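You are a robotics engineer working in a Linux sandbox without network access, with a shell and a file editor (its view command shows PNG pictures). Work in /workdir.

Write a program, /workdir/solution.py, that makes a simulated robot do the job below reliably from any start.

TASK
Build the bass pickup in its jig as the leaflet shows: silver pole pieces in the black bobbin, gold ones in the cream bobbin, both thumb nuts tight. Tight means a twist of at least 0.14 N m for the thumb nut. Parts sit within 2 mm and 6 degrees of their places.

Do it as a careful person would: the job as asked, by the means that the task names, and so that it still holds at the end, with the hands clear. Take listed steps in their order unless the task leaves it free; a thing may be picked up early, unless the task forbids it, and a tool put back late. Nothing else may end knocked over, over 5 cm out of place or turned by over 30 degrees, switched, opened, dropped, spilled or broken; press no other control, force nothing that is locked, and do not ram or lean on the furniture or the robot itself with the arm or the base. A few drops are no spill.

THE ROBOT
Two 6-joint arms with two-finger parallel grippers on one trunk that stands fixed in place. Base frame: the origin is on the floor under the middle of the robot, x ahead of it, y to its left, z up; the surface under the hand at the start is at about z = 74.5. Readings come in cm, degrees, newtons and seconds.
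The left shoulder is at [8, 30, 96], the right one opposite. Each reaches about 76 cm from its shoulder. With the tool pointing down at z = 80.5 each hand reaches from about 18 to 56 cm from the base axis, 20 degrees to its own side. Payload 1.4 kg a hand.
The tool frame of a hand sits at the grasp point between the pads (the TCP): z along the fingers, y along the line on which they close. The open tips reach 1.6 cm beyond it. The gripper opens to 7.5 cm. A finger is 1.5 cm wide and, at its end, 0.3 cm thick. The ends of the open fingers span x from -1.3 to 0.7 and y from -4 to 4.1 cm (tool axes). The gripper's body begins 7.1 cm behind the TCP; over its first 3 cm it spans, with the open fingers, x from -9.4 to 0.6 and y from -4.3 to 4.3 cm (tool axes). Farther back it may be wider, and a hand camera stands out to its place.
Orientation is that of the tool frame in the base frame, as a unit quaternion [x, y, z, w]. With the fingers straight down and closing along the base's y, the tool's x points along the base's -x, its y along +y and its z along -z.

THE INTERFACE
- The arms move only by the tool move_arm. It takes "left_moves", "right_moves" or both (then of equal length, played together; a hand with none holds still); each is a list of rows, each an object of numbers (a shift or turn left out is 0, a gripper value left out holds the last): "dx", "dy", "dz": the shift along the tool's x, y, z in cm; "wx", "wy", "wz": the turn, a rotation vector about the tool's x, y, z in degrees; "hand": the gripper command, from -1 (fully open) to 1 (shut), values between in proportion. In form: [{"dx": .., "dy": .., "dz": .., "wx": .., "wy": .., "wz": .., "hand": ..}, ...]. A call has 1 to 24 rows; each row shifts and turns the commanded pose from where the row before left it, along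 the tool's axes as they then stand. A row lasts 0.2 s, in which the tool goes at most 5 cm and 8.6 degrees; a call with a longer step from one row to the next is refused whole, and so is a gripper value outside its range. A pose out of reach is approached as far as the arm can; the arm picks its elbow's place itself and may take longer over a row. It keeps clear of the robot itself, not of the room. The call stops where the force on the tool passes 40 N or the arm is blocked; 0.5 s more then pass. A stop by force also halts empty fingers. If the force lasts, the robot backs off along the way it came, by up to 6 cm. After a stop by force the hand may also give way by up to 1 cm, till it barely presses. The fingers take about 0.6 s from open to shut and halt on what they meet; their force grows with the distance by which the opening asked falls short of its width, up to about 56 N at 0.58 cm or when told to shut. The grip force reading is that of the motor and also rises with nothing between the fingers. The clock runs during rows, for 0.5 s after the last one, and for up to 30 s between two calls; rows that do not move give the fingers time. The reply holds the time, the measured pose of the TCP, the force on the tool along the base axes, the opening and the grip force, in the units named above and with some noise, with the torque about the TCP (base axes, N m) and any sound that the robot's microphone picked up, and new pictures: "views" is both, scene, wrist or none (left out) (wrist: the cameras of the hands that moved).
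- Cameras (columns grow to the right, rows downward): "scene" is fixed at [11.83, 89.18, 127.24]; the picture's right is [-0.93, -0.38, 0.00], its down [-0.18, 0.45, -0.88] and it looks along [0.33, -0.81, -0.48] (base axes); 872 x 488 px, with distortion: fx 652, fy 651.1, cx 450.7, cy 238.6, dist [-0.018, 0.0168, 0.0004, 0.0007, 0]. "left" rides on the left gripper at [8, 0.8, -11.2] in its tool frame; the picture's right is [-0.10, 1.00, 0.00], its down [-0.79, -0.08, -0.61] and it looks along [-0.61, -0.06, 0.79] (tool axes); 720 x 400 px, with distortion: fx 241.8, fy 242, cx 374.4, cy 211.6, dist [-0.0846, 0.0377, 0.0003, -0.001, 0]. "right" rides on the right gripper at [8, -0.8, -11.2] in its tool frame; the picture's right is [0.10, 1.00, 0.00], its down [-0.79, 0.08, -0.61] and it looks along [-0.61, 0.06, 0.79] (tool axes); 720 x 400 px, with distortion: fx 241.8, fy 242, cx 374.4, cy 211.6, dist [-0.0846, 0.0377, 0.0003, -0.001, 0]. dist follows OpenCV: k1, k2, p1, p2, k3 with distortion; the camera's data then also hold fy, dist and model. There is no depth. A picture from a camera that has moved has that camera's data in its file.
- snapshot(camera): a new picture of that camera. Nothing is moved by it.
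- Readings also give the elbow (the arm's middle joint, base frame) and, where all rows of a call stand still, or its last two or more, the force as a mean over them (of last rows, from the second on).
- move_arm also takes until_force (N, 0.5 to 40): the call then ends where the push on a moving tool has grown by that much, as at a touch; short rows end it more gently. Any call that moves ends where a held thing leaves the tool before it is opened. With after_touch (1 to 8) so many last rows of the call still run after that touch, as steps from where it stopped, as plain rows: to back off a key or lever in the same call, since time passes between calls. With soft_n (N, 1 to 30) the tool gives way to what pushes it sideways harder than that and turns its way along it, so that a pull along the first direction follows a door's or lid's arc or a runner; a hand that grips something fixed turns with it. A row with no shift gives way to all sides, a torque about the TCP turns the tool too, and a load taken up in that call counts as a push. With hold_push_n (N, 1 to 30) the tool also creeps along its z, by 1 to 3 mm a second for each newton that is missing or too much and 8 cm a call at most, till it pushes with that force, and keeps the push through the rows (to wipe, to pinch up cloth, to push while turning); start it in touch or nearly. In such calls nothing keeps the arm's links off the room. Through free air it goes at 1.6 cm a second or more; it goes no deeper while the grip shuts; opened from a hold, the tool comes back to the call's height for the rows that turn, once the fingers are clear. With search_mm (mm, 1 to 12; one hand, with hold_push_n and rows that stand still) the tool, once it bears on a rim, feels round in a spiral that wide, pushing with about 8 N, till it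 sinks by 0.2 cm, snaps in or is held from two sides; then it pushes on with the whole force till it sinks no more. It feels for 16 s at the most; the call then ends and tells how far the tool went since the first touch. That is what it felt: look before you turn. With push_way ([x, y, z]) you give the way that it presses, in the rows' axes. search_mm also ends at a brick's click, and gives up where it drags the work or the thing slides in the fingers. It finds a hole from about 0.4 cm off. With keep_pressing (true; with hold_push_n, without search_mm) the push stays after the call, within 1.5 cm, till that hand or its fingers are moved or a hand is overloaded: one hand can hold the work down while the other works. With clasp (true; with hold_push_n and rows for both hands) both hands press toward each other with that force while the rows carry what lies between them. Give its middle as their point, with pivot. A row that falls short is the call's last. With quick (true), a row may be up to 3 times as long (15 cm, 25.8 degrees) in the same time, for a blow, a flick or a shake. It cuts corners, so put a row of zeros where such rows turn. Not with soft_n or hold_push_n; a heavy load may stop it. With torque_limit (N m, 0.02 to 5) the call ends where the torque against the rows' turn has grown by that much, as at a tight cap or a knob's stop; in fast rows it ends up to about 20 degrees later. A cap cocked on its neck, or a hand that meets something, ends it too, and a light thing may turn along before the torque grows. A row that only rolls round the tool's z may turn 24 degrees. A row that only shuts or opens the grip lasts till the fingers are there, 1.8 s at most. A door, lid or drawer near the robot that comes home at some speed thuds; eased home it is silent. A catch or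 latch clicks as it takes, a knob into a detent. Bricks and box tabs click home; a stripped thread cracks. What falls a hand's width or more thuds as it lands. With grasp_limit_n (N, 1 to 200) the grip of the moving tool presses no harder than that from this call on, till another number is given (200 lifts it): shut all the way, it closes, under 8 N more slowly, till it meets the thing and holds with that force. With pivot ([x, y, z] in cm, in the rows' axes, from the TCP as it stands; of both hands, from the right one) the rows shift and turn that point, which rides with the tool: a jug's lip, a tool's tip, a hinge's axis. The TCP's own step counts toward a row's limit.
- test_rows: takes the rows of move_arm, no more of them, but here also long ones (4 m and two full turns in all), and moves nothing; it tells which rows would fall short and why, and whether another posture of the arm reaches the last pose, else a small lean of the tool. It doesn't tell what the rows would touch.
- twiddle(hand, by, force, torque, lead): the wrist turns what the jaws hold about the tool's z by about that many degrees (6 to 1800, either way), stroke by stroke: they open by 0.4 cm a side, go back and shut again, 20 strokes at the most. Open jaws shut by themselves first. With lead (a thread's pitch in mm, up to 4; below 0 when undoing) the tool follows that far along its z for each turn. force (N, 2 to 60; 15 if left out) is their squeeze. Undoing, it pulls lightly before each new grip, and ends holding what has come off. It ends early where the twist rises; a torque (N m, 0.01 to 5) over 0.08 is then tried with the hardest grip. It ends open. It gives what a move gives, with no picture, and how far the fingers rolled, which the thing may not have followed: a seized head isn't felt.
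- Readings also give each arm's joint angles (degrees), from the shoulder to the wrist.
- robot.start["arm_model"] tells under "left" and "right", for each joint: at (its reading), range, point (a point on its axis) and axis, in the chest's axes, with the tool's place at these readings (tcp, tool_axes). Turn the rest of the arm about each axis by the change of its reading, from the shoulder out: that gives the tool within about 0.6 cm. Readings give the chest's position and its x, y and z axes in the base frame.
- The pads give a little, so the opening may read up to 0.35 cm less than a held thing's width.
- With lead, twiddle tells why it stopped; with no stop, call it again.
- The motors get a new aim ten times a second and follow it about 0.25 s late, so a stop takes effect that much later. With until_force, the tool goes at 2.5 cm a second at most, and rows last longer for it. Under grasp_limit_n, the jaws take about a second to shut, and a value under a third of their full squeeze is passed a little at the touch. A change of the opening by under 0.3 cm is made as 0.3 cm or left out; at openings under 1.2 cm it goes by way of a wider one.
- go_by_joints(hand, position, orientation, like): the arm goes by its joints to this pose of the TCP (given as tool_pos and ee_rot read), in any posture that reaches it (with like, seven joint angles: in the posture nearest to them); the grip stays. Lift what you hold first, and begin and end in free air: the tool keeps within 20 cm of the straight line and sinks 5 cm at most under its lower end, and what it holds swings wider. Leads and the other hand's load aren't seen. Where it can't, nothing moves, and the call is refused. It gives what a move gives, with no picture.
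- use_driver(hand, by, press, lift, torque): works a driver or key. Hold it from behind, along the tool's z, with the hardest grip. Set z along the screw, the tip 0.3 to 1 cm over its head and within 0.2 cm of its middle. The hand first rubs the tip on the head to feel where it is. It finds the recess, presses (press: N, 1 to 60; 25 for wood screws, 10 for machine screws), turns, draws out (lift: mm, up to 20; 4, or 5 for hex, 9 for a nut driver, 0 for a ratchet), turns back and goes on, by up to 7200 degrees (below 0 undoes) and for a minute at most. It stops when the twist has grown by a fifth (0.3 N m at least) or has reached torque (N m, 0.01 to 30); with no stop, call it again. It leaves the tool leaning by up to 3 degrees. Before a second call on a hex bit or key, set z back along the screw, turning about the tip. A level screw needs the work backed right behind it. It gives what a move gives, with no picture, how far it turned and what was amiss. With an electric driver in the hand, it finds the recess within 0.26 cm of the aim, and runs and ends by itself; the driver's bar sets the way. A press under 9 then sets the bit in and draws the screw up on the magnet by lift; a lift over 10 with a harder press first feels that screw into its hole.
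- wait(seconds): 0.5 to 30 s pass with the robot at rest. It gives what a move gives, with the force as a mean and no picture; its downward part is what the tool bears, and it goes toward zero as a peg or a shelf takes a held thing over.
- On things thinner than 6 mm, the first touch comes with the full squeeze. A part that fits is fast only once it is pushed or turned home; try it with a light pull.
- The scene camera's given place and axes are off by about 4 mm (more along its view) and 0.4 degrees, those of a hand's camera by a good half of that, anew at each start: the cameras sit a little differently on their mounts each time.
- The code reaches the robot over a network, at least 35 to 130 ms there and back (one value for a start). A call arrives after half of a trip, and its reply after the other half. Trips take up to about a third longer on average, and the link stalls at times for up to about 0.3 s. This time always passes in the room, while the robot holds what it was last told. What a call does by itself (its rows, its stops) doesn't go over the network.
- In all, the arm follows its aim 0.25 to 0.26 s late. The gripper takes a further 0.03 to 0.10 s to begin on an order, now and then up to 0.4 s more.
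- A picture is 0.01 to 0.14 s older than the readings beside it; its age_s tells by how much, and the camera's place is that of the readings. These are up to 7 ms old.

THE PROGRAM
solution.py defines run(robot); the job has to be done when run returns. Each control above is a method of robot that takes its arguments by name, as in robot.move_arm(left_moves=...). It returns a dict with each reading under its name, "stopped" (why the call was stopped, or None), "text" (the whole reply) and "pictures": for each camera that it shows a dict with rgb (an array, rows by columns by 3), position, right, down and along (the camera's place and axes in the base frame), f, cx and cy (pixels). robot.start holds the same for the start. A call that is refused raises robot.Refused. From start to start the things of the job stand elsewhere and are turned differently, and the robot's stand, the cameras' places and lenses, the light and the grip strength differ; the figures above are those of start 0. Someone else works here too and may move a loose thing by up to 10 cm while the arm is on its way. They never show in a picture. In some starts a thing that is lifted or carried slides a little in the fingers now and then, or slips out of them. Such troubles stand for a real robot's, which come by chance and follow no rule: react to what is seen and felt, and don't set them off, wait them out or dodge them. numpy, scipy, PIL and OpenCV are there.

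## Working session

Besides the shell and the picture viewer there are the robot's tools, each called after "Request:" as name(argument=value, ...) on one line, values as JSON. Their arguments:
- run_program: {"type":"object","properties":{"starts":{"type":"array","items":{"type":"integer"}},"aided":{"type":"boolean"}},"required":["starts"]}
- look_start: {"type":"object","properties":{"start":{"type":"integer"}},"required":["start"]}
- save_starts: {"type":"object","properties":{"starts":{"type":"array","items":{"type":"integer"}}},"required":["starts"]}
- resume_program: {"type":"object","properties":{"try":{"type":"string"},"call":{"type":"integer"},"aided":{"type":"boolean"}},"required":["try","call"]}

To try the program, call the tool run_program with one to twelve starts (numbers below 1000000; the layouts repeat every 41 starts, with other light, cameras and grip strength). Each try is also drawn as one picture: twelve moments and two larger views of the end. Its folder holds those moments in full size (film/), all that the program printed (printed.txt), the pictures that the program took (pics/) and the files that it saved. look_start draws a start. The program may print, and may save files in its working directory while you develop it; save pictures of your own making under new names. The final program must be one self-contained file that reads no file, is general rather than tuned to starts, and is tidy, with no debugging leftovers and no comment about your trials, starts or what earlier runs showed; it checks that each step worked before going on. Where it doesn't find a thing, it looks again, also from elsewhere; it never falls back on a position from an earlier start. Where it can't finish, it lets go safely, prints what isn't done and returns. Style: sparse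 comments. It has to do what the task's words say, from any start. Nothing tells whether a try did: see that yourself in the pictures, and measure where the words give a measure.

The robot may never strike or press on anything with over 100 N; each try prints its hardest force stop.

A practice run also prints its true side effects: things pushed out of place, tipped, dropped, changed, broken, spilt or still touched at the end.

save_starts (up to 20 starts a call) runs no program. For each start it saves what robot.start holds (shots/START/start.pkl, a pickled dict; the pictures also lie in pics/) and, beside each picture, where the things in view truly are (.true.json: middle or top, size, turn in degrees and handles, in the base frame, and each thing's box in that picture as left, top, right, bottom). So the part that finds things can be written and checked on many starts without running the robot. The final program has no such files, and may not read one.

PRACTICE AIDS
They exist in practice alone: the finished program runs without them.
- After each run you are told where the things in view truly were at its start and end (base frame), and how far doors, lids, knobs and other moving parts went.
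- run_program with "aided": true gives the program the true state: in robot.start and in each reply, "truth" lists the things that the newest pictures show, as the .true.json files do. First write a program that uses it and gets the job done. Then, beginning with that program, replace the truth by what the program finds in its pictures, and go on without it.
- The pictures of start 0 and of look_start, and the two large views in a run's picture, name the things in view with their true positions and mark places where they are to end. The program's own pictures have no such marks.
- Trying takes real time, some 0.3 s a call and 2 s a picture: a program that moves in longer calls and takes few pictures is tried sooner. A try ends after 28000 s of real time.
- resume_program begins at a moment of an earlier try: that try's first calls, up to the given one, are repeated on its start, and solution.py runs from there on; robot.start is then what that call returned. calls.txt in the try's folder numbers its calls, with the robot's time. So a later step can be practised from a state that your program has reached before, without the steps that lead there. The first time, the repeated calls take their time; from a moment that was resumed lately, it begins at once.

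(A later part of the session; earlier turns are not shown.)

```bash
cd /workdir; cat src/arm.py src/rig.py src/plan.py
```

```text
from board import *

# A finger's outline as its camera sees it (tool axes, y from the pad outward).
FINGER = np.array([(0.825, 1.664, -4.2), (0.74, 0.629, -1.481), (0.717, 0.16, 1.219), (0.602, -0.055, 1.29), (-0.379, -0.072, 1.24),
                   (-1.572, -0.094, -0.206), (-3.648, 0.045, -2.523)])
JOINT_AXES = (2, 1, 1, 1, 0, 2)
SMALLEST_STEP = np.array([0.03, 0.04, 0.06, 0.08, 0.1, 0.3])
JITTER = np.array([0.05, 0.1, 0.08, 0.12, 0.12, 0.15])
FULL_OPENING = 7.5


def finger_edges(width):
    out = []
    for s in (1, -1):
        Y = (FINGER + [0, width / 2, 0]) * [1, s, 1]
        ways = [(0, s, 0)] * 2 + [(0.6, 0, 0.8)] + [(0, -s, 0)] * 3
        out += [segment(a, b, way, 0.25) for a, b, way in zip(Y, Y[1:], ways)]
    return np.concatenate(out)


def finger_border(inner, outer):
    top = inner.max(-1)
    return (np.ptp(inner, axis=-1) < 0.3 * top + 8) & (top < 110) & (outer.sum(-1) > 1.25 * inner.sum(-1))


def gravity_torques(hand, q):
    T, chain = forward(hand, q, True)
    p = [link[:3, 3] for link in chain]
    masses = [((p[1] + p[2]) / 2, 1.3, 1), ((p[2] + p[3]) / 2, 1.0, 2), (p[4], 0.7, 3), (move(T, [-4.4, 0, -11]), 0.9, 5)]
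    return np.array([sum(np.cross(c - p[j], [0, 0, -0.0981 * m]) @ chain[j][:3, JOINT_AXES[j]] for c, m, last in masses if j <= last)
                     for j in range(6)])


def twist(T, origin):
    """The turn and shift, in outer axes, that take origin to T."""
    return np.r_[rotvec(T[:3, :3] @ origin[:3, :3].T), T[:3, 3] - origin[:3, 3]]


class Arm:
    """One arm. A Kalman filter learns from the pictures where the hand truly is for given readings.

    Its state: base (6), joint zeros (6), joint sag (6), joint play (6), camera mount (6), passing joint errors (6), zoom.
    """

    def __init__(self, robot, hand, board):
        self.robot, self.hand, self.board = robot, hand, board
        self.q, self.slack = None, np.zeros(6)
        self.passing = np.array([0.12, 0.12, 0.15, 0.2, 0.25, 0.25])
        self.x = np.r_[np.zeros(12), 0, 0.1, 0.1, 0.7, 0.7, 0, np.zeros(19)]
        self.P = np.diag(np.r_[0.2, 0.2, 0.5, 0.8, 0.8, 0.4, [2.5] * 6, 0, 0.1, 0.15, 0.5, 0.8, 0, 0.1, 0.03, 0.03, 0.05, 0.15, 0.15,
                               [0.4] * 3, [0.4] * 3, self.passing, 0.7] ** 2)
        self.take(robot.start)
        self.command, self.lag, self.sag = None, np.array([0.3, 1.05, 0.5, 0.4, 0.45, 0.35]), np.zeros(6)
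        self.given_mount = inv(self.read) @ View(robot.start["pictures"][hand]).given
        self.mount, self.mount_spread = self.given_mount.copy(), np.diag([0.15, 0.15, 0.15, 0.45, 0.25, 0.5, 0.001]) ** 2

    def take(self, reply):
        self.reply, self.width = reply, reply[self.hand + "_grip_width"]
        s, a = SIDE[self.hand], reply[self.hand + "_joint angles"]
        q = np.array([-s * a[0], a[1], a[3], a[4], s * (a[5] - 90), s * a[6]])
        T, chain = forward(self.hand, q, True)
        J = np.radians([np.cross(link[:3, k], T[:3, 3] - link[:3, 3]) for link, k in zip(chain, JOINT_AXES)]).T
        q = q + J.T @ np.linalg.solve(J @ J.T + 0.04 * np.eye(3), reply[self.hand + "_tool_pos"] - T[:3, 3])
        self.read = forward(self.hand, q)
        if self.q is not None:
            self.slack = np.clip(self.slack + (q - self.q) / 0.25, -1, 1)
            keep = np.ones(37)
            keep[30:36] = np.exp(-np.linalg.norm(q - self.q) / 40 - np.abs(q - self.q).clip(0, 1) / 8)
            self.x, self.P = self.x * keep, self.P * np.outer(keep, keep)
            self.P[30:36, 30:36] += np.diag(self.passing ** 2 * (1 - keep[30:36] ** 2))
        self.q = q

    def camera_at(self, q, x=None, torques=None):
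        x = self.x if x is None else x
        torques = gravity_torques(self.hand, q) if torques is None else torques
        T = forward(self.hand, q + x[6:12] + x[12:18] * torques + x[18:24] * self.slack + x[30:36])
        return frame(rot(x[:3]), x[3:6]) @ inv(self.board) @ T @ self.given_mount @ frame(rot(x[24:27]), x[27:30])

    def tool_at(self, q):
        return self.camera_at(q) @ inv(self.mount)

    @property
    def pose(self):
        return self.tool_at(self.q)

    def reading_for(self, T):
        """The read pose at which the tool is truly at T."""
        read = self.board @ T
        for _ in range(4):
            read = read @ inv(self.tool_at(joints(self.hand, read)[0])) @ T
        return read

    def strain(self, T):
        """How awkward the arm's posture is with the tool at these poses; inf where it cannot get."""
        x = self.x
        hand = self.mount @ inv(self.given_mount @ frame(rot(x[24:27]), x[27:30]))
        q, stretch = joints(self.hand, self.board @ inv(frame(rot(x[:3]), x[3:6])) @ T @ hand)
        q = q - x[6:12] - x[12:18] * gravity_torques(self.hand, [0, 45, 70, 45, 0, 0])
        spare = np.minimum(q - JOINT_LOW, JOINT_HIGH - q)[..., [0, 1, 3, 4, 5]].min(-1)
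        cost = np.maximum(stretch - 45.5, 0) ** 2 / 6 + np.maximum(1 - spare / 12, 0) ** 2 * 2 + np.maximum(q[..., 2] - 140, 0) / 15
        return np.where((stretch < LONGEST) & (spare > 0) & (q[..., 2] < JOINT_HIGH[2]), cost, np.inf)

    def look(self, picture=None):
        """Takes a picture and learns the hand's place from the board in it."""
        view = View(picture or self.robot.snapshot(camera=self.hand)["pictures"][self.hand])
        torques = gravity_torques(self.hand, self.q)
        view.T, view.f = self.camera_at(self.q), view.f * (1 + self.x[36] / 100)
        H = np.zeros((7, 37))
        H[:6] = np.stack([twist(self.camera_at(self.q, self.x + d, torques), view.T) for d in 0.01 * np.eye(37)], 1) / 0.01
        H[6, 36] = 1
        S = H @ self.P @ H.T + np.diag([0.03, 0.03, 0.03, 0.01, 0.01, 0.01, 0.01]) ** 2
        doubt = math.sqrt(np.trace(S[:3, :3])) * 4.2 + math.sqrt(np.trace(S[3:6, 3:6])) * 10
        change, spread, view.agree = fit_camera(view, S, max(2 * doubt, 10))
        view.spread, view.change = spread, change
        K = self.P @ H.T @ np.linalg.inv(S)
        self.x, self.P = self.x + K @ change, self.P - K @ (S - spread) @ K.T
        left = twist(view.T, self.camera_at(self.q))
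        self.x = self.x + K @ np.r_[left, 0]
        if self.width > FULL_OPENING - 0.1:
            self.find_fingers(view)
        view.tool = view.T @ inv(self.mount)
        view.hands = [(view.tool, self.width)]
        return view

    def find_fingers(self, view):
        def measure(view, reach):
            E = finger_edges(self.width)
            uv, n, ok = in_picture(view, E)
            off, contrast = seek(view, uv, n, reach, finger_border)
            ok &= contrast > 0
            return E[ok, 0], (uv + off[:, None] * n)[ok], n[ok]

        seen, zoom, view.T = view.T, view.f, self.mount
        _, spread, agree = fit_camera(view, self.mount_spread, 60 * math.sqrt(self.mount_spread[5, 5]), measure)
        if agree > 45:
            self.mount, self.mount_spread = view.T, spread + np.diag([0.01] * 6 + [0]) ** 2
        view.T, view.f = seen, zoom

    def play(self, commands, openings={}, **options):
        """Sends commanded poses (base frame) as rows, with openings by their numbers. Gives the reason if the call was stopped.

        The robot keeps two decimals of a row, so the command is followed in those too.
        """
        rows, last = [], self.command
        for number, T in enumerate(commands):
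            start, d = last, twist(T, last)
            n = max(1, math.ceil(max(np.linalg.norm(d[:3]) / 8.3, np.linalg.norm(d[3:]) / 4.8)))
            for k in range(n):
                step = inv(last) @ shifted(start, d * (k + 1) / n)
                row = np.r_[step[:3, 3], rotvec(step[:3, :3])].round(2)
                rows.append(dict(zip(("dx", "dy", "dz", "wx", "wy", "wz"), row.tolist())))
                last = last @ frame(rot(row[3:]), row[:3])
            if number in openings:
                rows[-1]["hand"] = float(np.clip(1 - 2 * openings[number] / FULL_OPENING, -1, 1))
        for k in range(0, len(rows), 24):
            self.take(self.robot.move_arm(**{self.hand + "_moves": rows[k:k + 24]}, **options))
            if self.reply["stopped"]:
                stopped = self.reply["stopped"]
                self.sync()
                return stopped
        self.command = last
        if max(joints(self.hand, T)[1] for T in commands) > LONGEST - 0.2:
            self.sync()
        return None

    def sync(self):
        """Makes the commanded pose known again."""
        self.command = self.read
        self.take(self.robot.go_by_joints(hand=self.hand, position=self.read[:3, 3].tolist(),
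                                          orientation=Rotation.from_matrix(self.read[:3, :3]).as_quat().tolist()))

    def follow(self, path, free=True, **options):
        """Leads the joints through the readings in path, each commanded ahead by what its friction holds it back."""
        lead = np.clip((joints(self.hand, self.command)[0] - self.q - self.sag) / self.lag, -1, 1)
        lead = np.where(np.abs(path[-1] - self.q) < SMALLEST_STEP, 0, lead)
        commands, last, start = [], self.q, self.q
        for q in path:
            lead, last = np.clip(lead + (q - last) / SMALLEST_STEP * 2 * (np.abs(np.array(path) - start).max(0) > SMALLEST_STEP), -1, 1), q
            commands.append(forward(self.hand, q + lead * self.lag + self.sag))
        stopped = self.play(commands, **options)
        if free and not stopped and np.abs(last - self.q).max() > 4:
            self.sync()
            return "the arm fell short"
        if free and not stopped and last[2] > 50:
            short = np.clip(last - self.q, -0.5, 0.5) * (np.abs(lead) > 0.99) * (np.abs(self.q - start) > 1.0)
            self.lag, self.sag = np.clip(self.lag + 0.1 * short * lead, 0.1, 2.0), self.sag + 0.08 * short
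        return stopped

    def joints_for(self, T):
        return np.clip(joints(self.hand, self.reading_for(T))[0], JOINT_LOW - 1, JOINT_HIGH + 1)

    def line(self, T, step=1.5, **options):
        start = self.pose
        d = twist(T, start)
        n = max(1, math.ceil(max(np.linalg.norm(d[:3]) / (4 * step), np.linalg.norm(d[3:]) / step)))
        return self.follow([self.joints_for(shifted(start, d * k / n)) for k in range(1, n + 1)], **options)

    def sunk(self, q, point, height):
        """The joints q with the shoulder turned till a point of the tool is at this height."""
        q, step = q.copy(), np.array([0, 0.1, 0, 0, 0, 0])
        for _ in range(2):
            a, b = (move(self.tool_at(p), point)[2] for p in (q, q + step))
            q += step * (height - a) / (b - a)
        return q

    def sink(self, point, height):
        """Moves by the shoulder alone, so that the other joints stay where their friction holds them."""
        goal = self.sunk(self.q, point, height)
        n = 1 + int(abs(move(self.pose, point)[2] - height) / 0.3)
        return self.follow([self.q + (goal - self.q) * (k + 1) / n for k in range(n)], free=False)

    def aim(self, points, goals, tolerance=0.04, tries=10):
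        """Inches a few joints till sinking will bring the points of the tool onto their goals. Gives the miss that is left."""
        points, goals = np.atleast_2d(points), np.atleast_2d(goals)
        middle, height, extra = points.mean(0), goals[:, 2].mean(), np.zeros(6)

        def entry(q):
            return move(self.tool_at(self.sunk(q, middle, height)), points)[:, :2].ravel()

        for k in range(tries + 1):
            if not 0.12 < move(self.pose, middle)[2] - height < 1.0:
                self.sink(middle, height + 0.5)
            miss = goals[:, :2].ravel() - entry(self.q)
            worst = np.linalg.norm(miss.reshape(-1, 2), axis=1).max()
            if worst < tolerance or k == tries:
                return worst
            J = np.stack([entry(self.q + 0.1 * step) - entry(self.q) for step in np.eye(6)], 1) / 0.1
            rise = np.array([move(self.tool_at(self.q + 0.1 * step) - self.pose, middle)[2] for step in np.eye(6)]) / 0.1
            lever, plans = np.linalg.norm(J, axis=0) / math.sqrt(len(points)), []
            for chosen in ([5, 2], [5, 3], [0, 2], [0, 3], [5, 0]) if len(points) == 1 else ([0, 2, 5], [0, 3, 5], [0, 2, 4], [0, 3, 4]):
                d = np.zeros(6)
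                d[chosen] = np.linalg.lstsq(J[:, chosen], miss, rcond=None)[0]
                d *= np.abs(d) * lever > 0.6 * tolerance
                plans.append((np.linalg.norm(miss - J @ d) + (d != 0) @ (JITTER * lever) + 0.2 * abs(rise @ d) + 0.02 * np.abs(d).sum(), d))
            d, before = min(plans, key=lambda plan: plan[0])[1], self.q
            command = self.q + self.sag + d + np.sign(d) * (0.5 + extra) * self.lag
            command[1] -= 0.4 * (k % 2)
            self.play([forward(self.hand, command)])
            extra = np.where((self.q - before) * d < 0.3 * d ** 2, extra + 0.2, 0)
            note("    aim %.2f" % worst, d, self.q - before)

    def grip(self, width, force=200):
        return self.play([self.command], {0: width}, grasp_limit_n=force)
from plan import *

HANDS = tuple(SIDE)


class Trouble(Exception):
    """A step did not go as planned."""


def tools(yaws, leans, sides=(0.0,)):
    return np.array([frame(tool(*angles)) for angles in lattice(yaws, leans, sides)])


class Rig:
    """The robot at its table: both arms and the way from place to place."""

    def __init__(self, robot):
        self.robot = robot
        self.board = find_board(View(robot.start["pictures"]["scene"]))
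        self.room = Room(self.board)
        self.arms = {hand: Arm(robot, hand, self.board) for hand in HANDS}
        for hand, arm in self.arms.items():
            arm.look(robot.start["pictures"][hand])
            arm.sync()
        self.busy = set(HANDS)

    def use(self, hand):
        """Gives this arm, with the other one out of the way."""
        for other in self.busy - {hand}:
            self.park(self.arms[other])
        self.busy = {hand}
        return self.arms[hand]

    def park(self, arm):
        s = SIDE[arm.hand]
        self.travel(arm, inv(self.board) @ frame(tool(40 * s, 0), (23, 44 * s, 99)))

    def travel(self, arm, goal, load=None, opening=None):
        """Up, across by the joints at a height that is clear, and down."""
        start = arm.pose
        for height in np.arange(min(start[2, 3], goal[2, 3]), 32, 1.5):
            stops = [arm.joints_for(raised(T, max(height - T[2, 3], 0))) for T in (start, goal)]
            across = np.array([arm.tool_at(q) for q in self.between(arm, *stops, 3.0)])
            if self.room.clearance(across, max(arm.width, opening or 0), load).min() > 1.5:
                break
        path = [arm.q]
        for T in self.steps(start, max(height - start[2, 3], 0)):
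            path.append(arm.joints_for(T))
        options = {} if opening is None else {"openings": {len(path) - 1: opening}, "grasp_limit_n": 200}
        path += self.between(arm, path[-1], stops[1], 7.0)
        path += [arm.joints_for(T) for T in self.steps(goal, max(height - goal[2, 3], 0))[-2::-1] + [goal]]
        stopped = arm.follow(path[1:], **options)
        if stopped:
            raise Trouble(stopped)

    @staticmethod
    def steps(T, rise):
        n = math.ceil(rise / 2.0)
        return [raised(T, rise * (k + 1) / n) for k in range(n)]

    @staticmethod
    def between(arm, a, b, step):
        span = np.linalg.norm(forward(arm.hand, a)[:3, 3] - forward(arm.hand, b)[:3, 3])
        n = max(1, math.ceil(max(np.abs(b - a).max(), 2 * span) / step))
        return [a + (b - a) * (k + 1) / n for k in range(n)]

    def viewpoints(self, hand, target, distance, turn=0.0):
        """Poses from which the hand's camera has the target in free sight, the best first."""
        arm, back = self.arms[hand], inv(self.board)
        toward = np.asarray(target, float)[:2] - move(back, (6.0, 30.0 * SIDE[hand], 0))[:2]
        yaw, lean, far, row = lattice(np.arange(-60, 61, 15), np.arange(-20, 66, 5), [1, 1.2, 1.45, 1.75], [-0.3, -0.42, -0.55]).T
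        T = np.tile(np.eye(4), (len(yaw), 1, 1))
        T[:, :3, :3] = Rotation.from_euler("ZY", np.c_[math.degrees(math.atan2(toward[1], toward[0])) + yaw, -lean], True).as_matrix() @ DOWN
        sight = np.einsum("nij,nj->ni", T[:, :3, :3] @ arm.mount[:3, :3], unit(np.c_[0 * row, row, 1 + 0 * row]))
        T[:, :3, 3] = target - distance * far[:, None] * sight - T[:, :3, :3] @ arm.mount[:3, 3]
        cost = 0.3 * arm.strain(T) + np.abs(yaw - turn) / 30 + 6 * (1 + sight[:, 2]) + 2.5 * (far - 1) + 3 * np.abs(row + 0.42)
        cost[self.room.clearance(T, FULL_OPENING) < 2.5] = np.inf
        order = [k for k in np.argsort(cost) if np.isfinite(cost[k])]
        return T[order], cost[order]

    def survey(self, distance=24.0):
        """Pictures of the whole table from both hands."""
        targets = [(x, y, 0) for k, y in enumerate((-32, -16, 0, 16, 32)) for x in (-20, -7, 6)[::1 if k % 2 else -1]]
        options = {hand: [self.viewpoints(hand, target, distance) for target in targets] for hand in HANDS}
        costs = {hand: np.array([cost[0] if len(cost) else np.inf for _, cost in options[hand]]) for hand in HANDS}
        views = []
        for hand in HANDS:
            arm = self.use(hand)
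            arm.grip(FULL_OPENING)
            for k in np.flatnonzero(costs[hand] < np.minimum(*costs.values()) + 1.5)[::int(SIDE[hand])]:
                self.travel(arm, options[hand][k][0][0])
                views.append(arm.look())
        return views
from detect import *


def turns(axis, angles):
    return np.array([frame(rot(np.multiply(axis, a))) for a in angles])


def on_pad(P):
    """Whether points (tool axes) lie on the inner face of a finger."""
    return (P[..., 2] < 1.6) & (P[..., 2] > -1.5) & (P[..., 0] < 0.65) & (P[..., 0] > np.interp(-P[..., 2], -SECTIONS[0], SECTIONS[1]))


class Grasps:
    """Ways to hold a part, and the turns that leave it looking the same.

    Each has a tool pose in the part's frame, a width, a cost, and the step (tool axes) that draws the fingers out of holes.
    """

    def __init__(self, rows, alike):
        self.poses, self.widths, self.costs, self.exits = (np.array(column) for column in zip(*rows))
        self.alike = alike


def round_grasps(width, span, heights, deepest, leans):
    """The pads lie along the axis, between the ends of span; the tips reach no more than deepest past it if the part lies."""
    axis = np.outer(np.linspace(*span, 40), [0, 0, 1])
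    for lean in leans:
        R = tool(0, lean)
        pad, way = R @ [0, 0, 1.05], np.sign(lean)
        past = (way * (FINGER_POINTS @ R.T - pad)[:, 0]).max()
        for back in [0.0] + [past - deepest] * int(20 < abs(lean) < 160 and past > deepest + 0.05):
            for height in heights:
                G = frame(R, np.array([-way * back, 0, height]) - pad)
                touch = on_pad(move(inv(G), axis)).mean() * (span[1] - span[0])
                if touch > 0.45:
                    yield G, width, 2.5 * max(1.0 - touch, 0) + back, np.zeros(3)


def side_grasps(across, bottom):
    """The pads close across the width."""
    for lean, offset in lattice(np.arange(-45, 46, 7.5), (0, 1.5, -1.5, 3, -3)):
        R = tool(90, lean)
        G = frame(R, (0, offset - (R @ [0, 0, 1.2])[1], bottom - (FINGER_POINTS @ R.T)[:, 2].min()))
        yield G, across, abs(lean) / 60 + (offset / 2.2) ** 2, np.zeros(3)


def hole_grasps(top, rows):
    """The front corners of the fingers dip into the outer holes of a row and pinch what lies between them."""
    for lean, x in lattice(np.arange(20, 56, 5), rows):
        R, slope = tool(0, lean), math.tan(math.radians(lean))
        depth = min(0.4, 0.95 / (slope + 1 / slope))
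        corner = np.array([x + depth * (slope - 1 / slope) / 2, 0, top - depth])
        yield frame(R, corner - R @ [0.65, 0, 1.6]), 4.7, 4 * (0.4 - depth), R.T @ [0, 0, 0.9]


SPINS, HALF_TURN = turns([0, 0, 1], range(0, 360, 10)), turns([0, 0, 1], (0, 180))
BOTH_ENDS = turns([0, 1, 0], (0, 180))
GRASPS = {"pole": Grasps(round_grasps(0.95, (-1.0, 1.0), (-0.1, 0.3, 0.6, 0.9, 1.2), 0.38, range(-90, 91, 5)), (BOTH_ENDS[:, None] @ SPINS).reshape(-1, 4, 4)),
          "nut": Grasps(round_grasps(2.15, (0.5, 1.5), (0.9, 1.2, 1.5), 0.8, range(-175, 181, 5)), SPINS),
          "bobbin": Grasps([*side_grasps(2.2, -0.3), *hole_grasps(0.65, [0])], (BOTH_ENDS[:, None] @ HALF_TURN).reshape(-1, 4, 4)),
          "cover": Grasps([*side_grasps(5.35, -0.1), *hole_grasps(1.05, [ROW, -ROW])], HALF_TURN)}


def all_costs(arm, room, grasps, at, spare=0.7, least=0.04):
    """The costs and the tool's poses for a part at this pose, by the part's turns and the grasps."""
    T = at @ grasps.alike[:, None] @ grasps.poses
    cost = np.where((T[..., 2, 2] < -0.4) & (np.abs(T[..., 2, 1]) < 0.75), 0.0, np.inf)
    on = np.isfinite(cost)
    sight = unit(placed(T[on], arm.mount[None, :3, 3])[:, 0] - at[:3, 3])[:, 2]
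    cost[on] = arm.strain(T[on]) + 3 * T[on][:, 2, 1] ** 2 + 2 * np.maximum(T[on][:, 2, 2] + 0.85, 0) + 3 * np.maximum(0.7 - sight, 0) ** 2
    for width in np.unique(grasps.widths):
        on = (cost < 12) & (grasps.widths == width)
        if on.any():
            cost[on] += room.crowding(T[on], width, spare, least)
    return np.where(cost < 12, cost, np.inf), T


def reach_costs(*args, **options):
    """The least cost of each grasp, and the tool's pose for it."""
    cost, T = all_costs(*args, **options)
    best = cost.argmin(0), np.arange(cost.shape[1])
    return cost[best], T[best]
```

```bash
cd /workdir; cat src/shapes.py src/room.py src/xp.py src/dbg.py; cat lg
```

```text
from arm import *
from scipy.spatial import ConvexHull


def lattice(*axes):
    return np.stack(np.meshgrid(*axes, indexing="ij"), -1).reshape(-1, len(axes))


class Prism:
    """An upright prism with a rounded rectangle for its section."""

    def __init__(self, hx, hy, r, z0, z1, bevel=0.0, step=0.3):
        self.core, self.r, self.z0, self.z1, self.bevel = np.array([hx - r, hy - r]), r, z0, z1, bevel
        P, N, n = [], [], max(2, round(r * 1.57 / min(step, 0.45 * r)))
        corners = self.core * [(1, 1), (-1, 1), (-1, -1), (1, -1), (1, 1)]
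        for k in range(4):
            for a in np.pi / 2 * (k + (np.arange(n) + 0.5) / n):
                N.append((math.cos(a), math.sin(a)))
                P.append(corners[k])
            m = round(np.linalg.norm(corners[k + 1] - corners[k]) / step)
            for t in (np.arange(m) + 0.5) / max(m, 1):
                N.append((-math.sin(np.pi / 2 * k), math.cos(np.pi / 2 * k)))
                P.append(corners[k] + t * (corners[k + 1] - corners[k]))
        self.normal = np.c_[N, np.zeros(len(N))]
        self.rim = np.c_[P, np.zeros(len(N))] + r * self.normal
        self.points = np.concatenate([self.rim + [0, 0, z0], self.rim + [0, 0, z1]])

    def across(self, P):
        d = np.abs(P[..., :2]) - self.core
        return np.linalg.norm(np.maximum(d, 0), axis=-1) + np.minimum(d.max(-1), 0) - self.r

    def distance(self, P):
        a, b = self.across(P), np.maximum(self.z0 - P[..., 2], P[..., 2] - self.z1)
        return np.hypot(np.maximum(a, 0), np.maximum(b, 0)) + np.minimum(np.maximum(a, b), 0)

    def outline(self, eye, creases=False):
        """The silhouette, and with creases the rim between the side and the end that faces the eye."""
        facing = ((eye - self.rim) * self.normal).sum(1) > 0
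        along = self.normal[:, [1, 0, 2]] * [-1, 1, 0]
        out = []
        for z, s in ((self.z0, -1), (self.z1, 1)):
            rim, slant = self.rim + [0, 0, z], unit(self.normal + [0, 0, s])
            grazing = unit(np.cross(along, eye - rim))
            grazing *= np.sign((grazing * slant).sum(1))[:, None]
            core = rim - self.bevel * (self.normal + [0, 0, s])
            on = facing != ((eye[2] - z) * s > 0)
            out.append(np.stack([core + self.bevel * grazing, along, slant], 1)[on])
            if creases and unit(eye - [0, 0, z])[2] * s > 0.25:
                out.append(np.stack([core + self.bevel * self.normal, along, self.normal], 1)[facing & ~on])
        if self.z1 - self.z0 > 0.5:
            for corner in np.unique(self.core * [(1, 1), (-1, 1), (-1, -1), (1, -1)], axis=0):
                d = eye[:2] - corner
                for s in (1, -1):
                    a = math.atan2(d[1], d[0]) + s * math.acos(self.r / max(np.linalg.norm(d), self.r))
                    n = np.array([math.cos(a), math.sin(a)])
                    if (n * corner >= 0).all():
                        p = corner + self.r * n
                        out.append(segment((*p, self.z0), (*p, self.z1), (*n, 0), 0.2))
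        return np.concatenate(out)

    def skin(self, step):
        """Points of the surface, each with its outward normal times its share of the area."""
        half, height = self.core + self.r, self.z1 - self.z0
        n = np.maximum(np.round(2 * half / step), 3)
        cap = lattice(*((np.arange(k) + 0.5) / k * 2 * h - h for k, h in zip(n, half)))
        cap = cap[self.across(cap) < 0]
        area = (4 * half.prod() - (4 - np.pi) * self.r ** 2) / len(cap)
        rows = [(*p, z, 0, 0, s * area) for p in cap for z, s in ((self.z0, -1), (self.z1, 1))]
        gap = np.linalg.norm(np.roll(self.rim, 1, 0) - np.roll(self.rim, -1, 0), axis=1) / 2
        along, levels = np.cumsum(gap), max(1, round(height / step))
        count = max(8, round(along[-1] / step))
        for level in range(levels):
            for k in np.searchsorted(along, (np.arange(count) + 0.25 + level % 2 / 2) / count * along[-1]):
                rows.append((*self.rim[k, :2], self.z0 + (level + 0.5) / levels * height, *self.normal[k] * along[-1] * height / count / levels))
        return np.array(rows)

    def hides(self, eye, P):
        d = unit(eye - P)
        dz = np.where(np.abs(d[:, 2]) < 1e-6, 1e-6, d[:, 2])
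        t = np.sort(np.clip((np.array([self.z0 + 0.01, self.z1 - 0.01]) - P[:, 2:]) / dz[:, None], 0, 2 * (self.core.max() + self.r) + 1), 1)
        steps = t[:, :1] + (t[:, 1:] - t[:, :1]) * np.linspace(0, 1, 8)
        return (t[:, 1] > t[:, 0]) & (self.across(P[:, None] + steps[..., None] * d[:, None]).min(1) < -0.02)


class Shape:
    def __init__(self, name, solids, holes=(), creases=False, details=None):
        self.name, self.solids, self.details = name, solids, details or solids
        self.holes = [(circle(c, r, 12, -1), np.sign(side)) for c, r, side in holes]
        self.creases = creases
        self.points = np.concatenate([s.points for s in solids])
        self.size = np.ptp(self.points, axis=0)
        self.radius = np.linalg.norm(self.points, axis=1).max()
        skin = np.concatenate([s.skin(0.3 + 0.08 * self.radius) for s in solids])
        self.skin = skin[np.min([s.distance(skin[:, :3] + 0.05 * unit(skin[:, 3:])) for s in solids], 0) > 0]

    def distance(self, P):
        return np.min([s.distance(P) for s in self.solids], 0)

    def edges(self, eye):
        """The edges that an eye at this place sees."""
        E = [s.outline(eye, self.creases and k == 0) for k, s in enumerate(self.details)]
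        E += [h for h, side in self.holes if unit(eye - h[0, 0])[2] * side > 0.25]
        E = np.concatenate(E)
        if len(self.details) > 1:
            E = E[~np.any([s.hides(eye, E[:, 0]) for s in self.details], 0)]
        return E


HOLE_ROW, ROW, STUD = (-2.85, -0.95, 0.95, 2.85), 1.19, 6.05
POLE = Shape("pole", [Prism(0.46, 0.46, 0.46, -1.1, 1.1, 0.14)], creases=True)
NUT = Shape("nut", [Prism(1.06, 1.06, 1.06, 0.51, 1.5, 0.04), Prism(0.48, 0.48, 0.48, -1.24, 0.51), Prism(0.72, 0.72, 0.72, -1.49, -1.24)],
            [((0, 0, -1.49), 0.2, -1)], creases=True)
BOBBIN = Shape("bobbin", [Prism(1.1, 4.41, 0.6, -0.65, 0.65)], [((0, y, 0.64 * s), 0.48, s) for y in HOLE_ROW for s in (1, -1)],
               details=[Prism(1.1, 4.41, 0.6, 0.47, 0.64), Prism(1.1, 4.41, 0.6, -0.64, -0.47), Prism(1.02, 4.33, 0.7, -0.47, 0.47)])
COVER = Shape("cover", [Prism(2.7, 4.88, 0.2, -1.0, 1.08, 0.05), Prism(0.9, 6.9, 0.22, -1.0, -0.74)],
              [((x, y, 1.08), 0.51, 1) for y in HOLE_ROW for x in (ROW, -ROW)] + [((0, y, -0.74), 0.26, 1) for y in (STUD, -STUD)])
STUD_POST = Shape("stud", [Prism(0.2, 0.2, 0.2, -0.65, 0.65, 0.08)])
RAILS_AT = Shape("rails", [Prism(2.5, 4.6, 0.05, -0.1, 0.38)]), frame(None, (0, 0, PLATE))


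def hull_planes(points):
    return np.unique(ConvexHull(points).equations.round(4), axis=0)


FINGER_SOLID = np.array([(x, y, z) for x, t, z in ((0.65, 0.3, 1.6), (-0.6, 0.3, 1.6), (-1.9, 0.4, 0), (0.7, 1.7, -4.2), (0.7, 2.7, -6.5),
                                                    (-3.9, 0.6, -2.3), (-9.4, 1.5, -5.5), (-9.4, 2.7, -7)) for y in (0, t)])
FINGER_PLANES = hull_planes(np.r_[FINGER, FINGER[3:] + [0, 0.25, 0], [(0.8, 2.8, -6.5), (0.8, 0.3, -6.5), (-9, 0.3, -6.5)]])
BODY_PLANES = hull_planes([(x, y, z) for x in (-9.4, 0.8) for y in (-6.6, 6.6) for z in (-6.0, -10.0)])


def behind(planes, eye, P, grow=0.0):
    """Whether the convex solid lies between the eye and each point."""
    a, b = planes[:, :3] @ eye + planes[:, 3] - grow, P @ planes[:, :3].T + planes[:, 3] - grow
    t = a / np.where(np.abs(a - b) < 1e-9, 1e-9, a - b)
    near, far = np.where(a > b, t, 0).max(1), np.where(a < b, t, 1).min(1)
    return (np.maximum(near, 0) < np.minimum(far, 1)) & ~((a > 0) & (b > 0)).any(1)


def behind_hand(tool_pose, width, eye, P, grow=0.08):
    back = inv(tool_pose)
    eye, P = move(back, eye), move(back, P)
    hidden = behind(BODY_PLANES, eye, P)
    for s in (1, -1):
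        hidden |= behind(FINGER_PLANES, eye * [1, s, 1] - [0, width / 2, 0], P * [1, s, 1] - [0, width / 2, 0], grow)
    return hidden


def visible_edges(shape, T, view, others=()):
    eye = view.T[:3, 3]
    E = shape.edges(move(inv(T), eye))
    W = np.stack([move(T, E[:, 0]), E[:, 1] @ T[:3, :3].T, E[:, 2] @ T[:3, :3].T], 1)
    uv, n, ok = in_picture(view, W)
    for tool_pose, width in view.hands:
        ok &= ~behind_hand(tool_pose, width, eye, W[:, 0])
    for lo, hi in RACKS + [BOARD, JIG]:
        ok &= ~hits_box(eye, W[:, 0] + [0, 0, 0.1], lo, hi)
    for other, at in others:
        back = inv(at)
        for solid in other.solids:
            ok &= ~solid.hides(move(back, eye), move(back, W[:, 0]))
    return E[ok, 0], uv[ok], n[ok]


def edge_scores(shape, poses, views, others=()):
    """How well each pose lies on edges in the views; the first pose decides which edges are in sight."""
    total = np.zeros(len(poses))
    for view in views:
        P, _, n = visible_edges(shape, poses[0], view, others)
        if len(P):
            every = slice(None, None, 1 + len(P) // 120)
            uv, n = view.project(np.float32(placed(poses, P[every]))), 1.3 * n[every]
            step = np.linalg.norm(view.sample(view.img, uv + n) - view.sample(view.img, uv - n), axis=-1)
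            total += (step / (step + 15)).mean(1) * len(P)
    return total


def fit_part(shape, T, spread, views, reach, others=()):
    """Moves a part's pose onto its edges in the views. Gives the pose, its covariance and the share of edges found.

    The spread is over turns and shifts along the outer axes; reach is how far off the pose may be, in cm.
    """
    prior, x, share = np.linalg.inv(spread), np.zeros(6), 0.0
    H = prior
    for r in [r for r in (1.0, 0.65, 0.42, 0.28, 0.18) if r < 1.25 * reach] + [0.12, 0.1]:
        found, total = [], 0
        for view in views:
            P, uv, n = visible_edges(shape, shifted(T, x), view, others)
            if len(P):
                pixels = max(1.5, r * view.f[0] / np.linalg.norm(T[:3, 3] - view.T[:3, 3]))
                off, contrast = seek(view, uv, n, pixels, least=5.0)
                on = contrast > 0
                found.append((view, P[on], (uv + off[:, None] * n)[on], n[on], contrast[on] / (contrast[on] + 10), pixels))
                total += len(P)
        if sum(len(f[1]) for f in found) < 6:
            return shifted(T, x), spread, 0.0

        def misses(x):
            at = shifted(T, x)
            return np.concatenate([((view.project(move(at, P)) - q) * n).sum(1) for view, P, q, n, _, _ in found])

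        trust = np.concatenate([f[4] for f in found])
        pixels = np.concatenate([np.full(len(f[1]), f[5]) for f in found])
        for scale in (0.6, 0.35, 0.25):
            e = misses(x)
            J = np.stack([misses(x + d) - e for d in 0.002 * np.eye(6)], 1) / 0.002
            w = trust / (1 + (e / (scale * pixels)) ** 2) / np.maximum(1.0, pixels / 2)
            H = J.T @ (J * w[:, None]) + prior
            x = x - np.linalg.solve(H, J.T @ (w * e) + prior @ x)
        share = (trust * np.exp(-(misses(x) / 0.7) ** 2)).sum() / total
    return shifted(T, x), np.linalg.inv(H), share
from shapes import *


def raised(T, dz):
    return frame(None, (0, 0, dz)) @ T


# Sections of a finger: z, back edge, thickness.
FINGER_SECTIONS = [(1.6, -0.6, 0.3), (1.2, -0.9, 0.34), (0.8, -1.25, 0.4), (0.4, -1.6, 0.46), (0.0, -1.9, 0.52), (-0.6, -2.4, 0.62),
                   (-1.3, -3.05, 0.75), (-2.3, -3.9, 1.1), (-3.3, -5.0, 1.5), (-4.2, -6.2, 1.85), (-5.5, -9.4, 2.4)]
SECTIONS = np.array(FINGER_SECTIONS).T
FINGER_POINTS = np.array([(x, y, z) for z, back, thick in FINGER_SECTIONS for x in np.linspace(0.65, back, 4)
                          for y in (0.0, 0.3 + (thick - 0.3) * (1 - 0.6 * (0.65 - x) / (0.65 - back)))])
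TIP_POINTS = np.array([(x, s * np.interp(-z, -SECTIONS[0], SECTIONS[2]), z) for z in np.arange(1.6, -0.3, -0.15) for s in (1, -1)
                       for x in np.linspace(0.65, np.interp(-z, -SECTIONS[0], SECTIONS[1]), 3)])
BODY_POINTS = np.concatenate([lattice(np.linspace(-9.4, 0.7, 6), np.linspace(-4.3, 4.3, 6), [-7.0, -10.0]),
                              lattice([-14.0, -9.0, -4.4, -1.4], [-3.0, 0.0, 3.0], [-14.0, -17.0, -20.0]),
                              lattice([7.4, 9.0, 10.7], [-2.1, -0.7, 0.7, 2.1], [-10.3, -13.2]), lattice([2.0, 3.5, 5.0, 6.5], [0.0], [-11.0])])


def finger_points(*widths):
    return np.concatenate([(FINGER_POINTS + [0, w / 2, 0]) * [1, s, 1] for w in widths for s in (1, -1)])


BEAM = ((-20.0, -44.5, 70.0), (14.6, 44.5, 86.6))
POSTS = [((-1.0, y - 7, 70.0), (13.0, y + 7, 104.0)) for y in (30, -30)]


def support(x, y):
    """The height of the table, the board and its fittings."""
    z = np.full(np.shape(x), TABLE, np.float32)
    for lo, hi in [BOARD] + RACKS + [JIG, JIG_RIM]:
        z[(x > lo[0]) & (x < hi[0]) & (y > lo[1]) & (y < hi[1])] = hi[2]
    return z


class Room:
    """Height maps of all that the hands must keep clear of, grown sideways by each of MARGINS."""

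    CELL, CORNER, MARGINS = 0.125, np.array([-60.0, -75.0]), (0.14, 0.4, 1.0)

    def __init__(self, board):
        x, y = np.meshgrid(*(np.arange(c, -c, self.CELL) for c in self.CORNER), indexing="ij")
        bx, by = move(board, np.stack([x, y, 0 * x], -1)).transpose(2, 0, 1)[:2]
        leaflet = np.clip(2.0 * (x - 17.6) + TABLE, TABLE, 27.0) * (np.abs(y) < 33)
        shirt = np.clip(1.3 * (12.0 - np.hypot(x - 1.0, y - 52.0)) + TABLE, TABLE, 8.8)
        beam = np.where((bx < BEAM[1][0]) & (np.abs(by) < BEAM[1][1]), BEAM[1][2] - FELT_HEIGHT, TABLE)
        posts = np.where((np.hypot(bx - 6, np.abs(by) - 30) < 6.5) | (np.hypot(bx + 4, by) < 6), 50.0, TABLE)
        piano = np.where((y < -58) & (x > -6), 30.0, TABLE)
        self.fixed = np.float32(np.max([support(x, y), np.where(leaflet > 0, leaflet, TABLE), shirt, beam, posts, piano], 0))
        self.update([])

    def update(self, things):
        z = self.fixed.copy()
        for shape, T in things:
            for solid in shape.solids:
                P = move(T, solid.points)
                cells = np.int32(np.round((P[:, 1::-1] - self.CORNER[::-1]) / self.CELL))
                lo = np.maximum(cells.min(0), 0)
                patch = z[lo[1]:cells[:, 1].max() + 1, lo[0]:cells[:, 0].max() + 1]
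                if patch.size:
                    mask = cv2.fillConvexPoly(np.zeros(patch.shape, np.uint8), cv2.convexHull(cells - lo), 1) > 0
                    patch[mask] = np.maximum(patch[mask], P[:, 2].max())
        sizes = [2 * round(m / self.CELL) + 1 for m in self.MARGINS]
        self.maps = [cv2.dilate(z, cv2.getStructuringElement(cv2.MORPH_ELLIPSE, (n, n))) for n in sizes]

    def gaps(self, T, P, levels):
        """For poses T, the least height of the points P over the maps of these levels."""
        W = P @ np.swapaxes(T[..., :3, :3], -1, -2) + T[..., None, :3, 3]
        cell = np.clip(np.rint((W[..., :2] - self.CORNER) / self.CELL).astype(int), 0, np.array(self.fixed.shape) - 1)
        return [(W[..., 2] - self.maps[k][cell[..., 0], cell[..., 1]]).min(-1) for k in levels]

    def crowding(self, T, width, spare, least=0.04):
        """What it costs that hands at poses T, shut on this width or opened by spare, are near something; inf if they touch."""
        tight, = self.gaps(T, finger_points(width, width + spare), [0])
        easy, = self.gaps(T, finger_points(width + 2 * spare), [1])
        body, = self.gaps(T, BODY_POINTS, [2])
        return np.where((tight > least) & (body > 0.6 + 2 * least), 1.0 * (easy < 0) + np.maximum(0.2 - tight, 0) * 3 + np.maximum(2 - body, 0), np.inf)

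    def clearance(self, T, width, load=None):
        return self.gaps(T, np.concatenate([finger_points(width), BODY_POINTS] + ([] if load is None else [load])), [2])[0]
import sys,pickle,time,os,traceback
from dbg import *
from job import *
class Wrap:
    """practice wrapper: counts calls, keeps the newest truth"""
    def __init__(s,robot,calls=0,B=None):
        s.robot=robot; s.start=robot.start; s.calls=calls; s.truth=robot.start.get('truth') or []; s.Refused=robot.Refused; s.B=B; s.time=0; s.pics=0
        s.out=sys.stdout; sys.stdout=open('log.txt','w',buffering=1); s.note_truth()
        for name in ('move_arm','snapshot','go_by_joints','twiddle','wait','test_rows'):
            def wrap(f,name=name):
                def g(**kw):
                    r=f(**kw); s.calls+=1; s.last=r; s.time=r.get('time_s',s.time); s.pics+=name=='snapshot'
                    if r.get('truth'): s.truth=r['truth']; s.note_truth()
                    if r.get('stopped'): print('!! stopped',r['stopped'],s.calls)
                    if 'sound' in r.get('text',''): print('!! ',[l for l in r['text'].split('\n') if 'sound' in l],s.calls)
                    return r
                return g
            setattr(s,name,wrap(getattr(robot,name)))
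    def note_truth(s):
        if s.B is None and any(t['name']=='pickup kit board' for t in s.truth): s.B=true_board(s.truth)
    def error(s,shape,T):
        c=[(move(inv(s.B),t['centre'])-T[:3,3],t['tilt'],(t['yaw']-rotvec(s.B[:3,:3])[2])%180-90) for t in s.truth if SH.get(t['name']) is shape] if s.B is not None else []
        if not c: return '#%d'%s.calls
        d,tilt,yaw=min(c,key=lambda c:np.linalg.norm(c[0])); return 'TRUE%s t%d y%.0f #%d'%(d,tilt,yaw,s.calls)
    def plate(s):
        return [(move(inv(s.B),t['centre']),t['yaw']) for t in s.truth if t['name']=='pickup baseplate']
def save(job,name):
    x=job.robot; room=job.room; job.room=None
    for o in (job,*job.arms.values()): o.robot=None
    for a in job.arms.values(): a.reply={k:v for k,v in a.reply.items() if k!='pictures'}
    pickle.dump((job,x.calls,x.B,[p.shape.name for p in job.parts]),open(name+'.state','wb'))
    for o in (job,*job.arms.values()): o.robot=x
    job.room=room; print('=== saved',name,'call',x.calls,'time',x.time,'pics',x.pics)
def restore(robot,f):
    job,calls,B,names=pickle.load(open(f,'rb')); x=Wrap(robot,calls,B) if robot else None
    for o in (job,*job.arms.values()): o.robot=x
    for p,n in zip(job.parts,names): p.shape={s.name:s for s in (POLE,NUT,BOBBIN,COVER)}[n]
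    for a in job.arms.values(): a.sag=getattr(a,'sag',np.zeros(6))
    job.room=Room(job.board); job.map_room()
    return job
def keep_views():
    old=Arm.look
    def look(s,picture=None):
        v=old(s,picture); v.truth=s.robot.truth; v.hand=s.hand; v.q=s.q; dumpv([v],'v%04d.view'%s.robot.calls); return v
    Arm.look=look
def dumpv(views,f):
    imgs=[v.img for v in views]
    for v in views: v.img=None
    pickle.dump(views,open(f,'wb'))
    for v,i in zip(views,imgs): v.img=i
def loadv(f):
    V=pickle.load(open(f,'rb'))
    for v in (V if isinstance(V,list) else [V]): v.img=cv2.GaussianBlur(v.rgb.astype(np.float32),(0,0),.6)
    return V
from shapes import *
from mont import *
np.set_printoptions(precision=2,suppress=True,linewidth=220)
def overlay(view,items,centre,half=3.0,size=240,others=(),g=.7,raw=False):
    """zoomed crop round a world point with the model edges drawn"""
    c=view.project(np.array(centre,float)); r=half*view.f[0]/np.linalg.norm(np.array(centre)-view.T[:3,3]); k=size/(2*r)
    M=np.array([[k,0,size/2-k*c[0]],[0,k,size/2-k*c[1]]])
    im=cv2.warpAffine(view.rgb[...,::-1],M,(size,size),flags=cv2.INTER_CUBIC); im=(255*(im/255.)**g).astype(np.uint8)
    if not raw:
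      for shape,T in items:
        for a in visible_edges(shape,T,view,others)[1]:
            p=M@np.r_[a,1]
            if abs(p).max()<2000: cv2.circle(im,tuple(np.int32(p*8)),8,(255,0,255),-1,cv2.LINE_AA,3)
    return im
def ang(T):
    return np.r_[T[:3,3],rotvec(T[:3,:3])]
SH={'wound bobbin':BOBBIN,'pole piece':POLE,'thumb nut':NUT,'bass pickup cover':COVER}
def true_board(items):
    b=[t for t in items if t['name']=='pickup kit board'][0]
    return frame(rot([0,0,b['yaw']+90]),(*b['centre'][:2],75.4))
def truth_of(V):
    seen={}; B=true_board([t for v in V for t in v.truth])
    for v in V:
        for t in v.truth:
            if t['name'] in SH:
                c=np.array(t['centre']); k=[k for k in seen if k[0]==t['name'] and np.linalg.norm(np.array(k[1])-c)<.8]
                seen[k[0] if k else (t['name'],tuple(c))]=t
    return [(SH[t['name']],move(inv(B),t['centre']),t['tilt']) for t in seen.values()]
#!/bin/bash
# lg run [pattern]
f=$(ls -d /workdir/runs/$1*| head -1)/log.txt
if [ -n "$2" ]; then grep -E "$2" $f | cut -c1-${3:-200}; else grep -v "    aim" $f | cut -c1-200; fi
```

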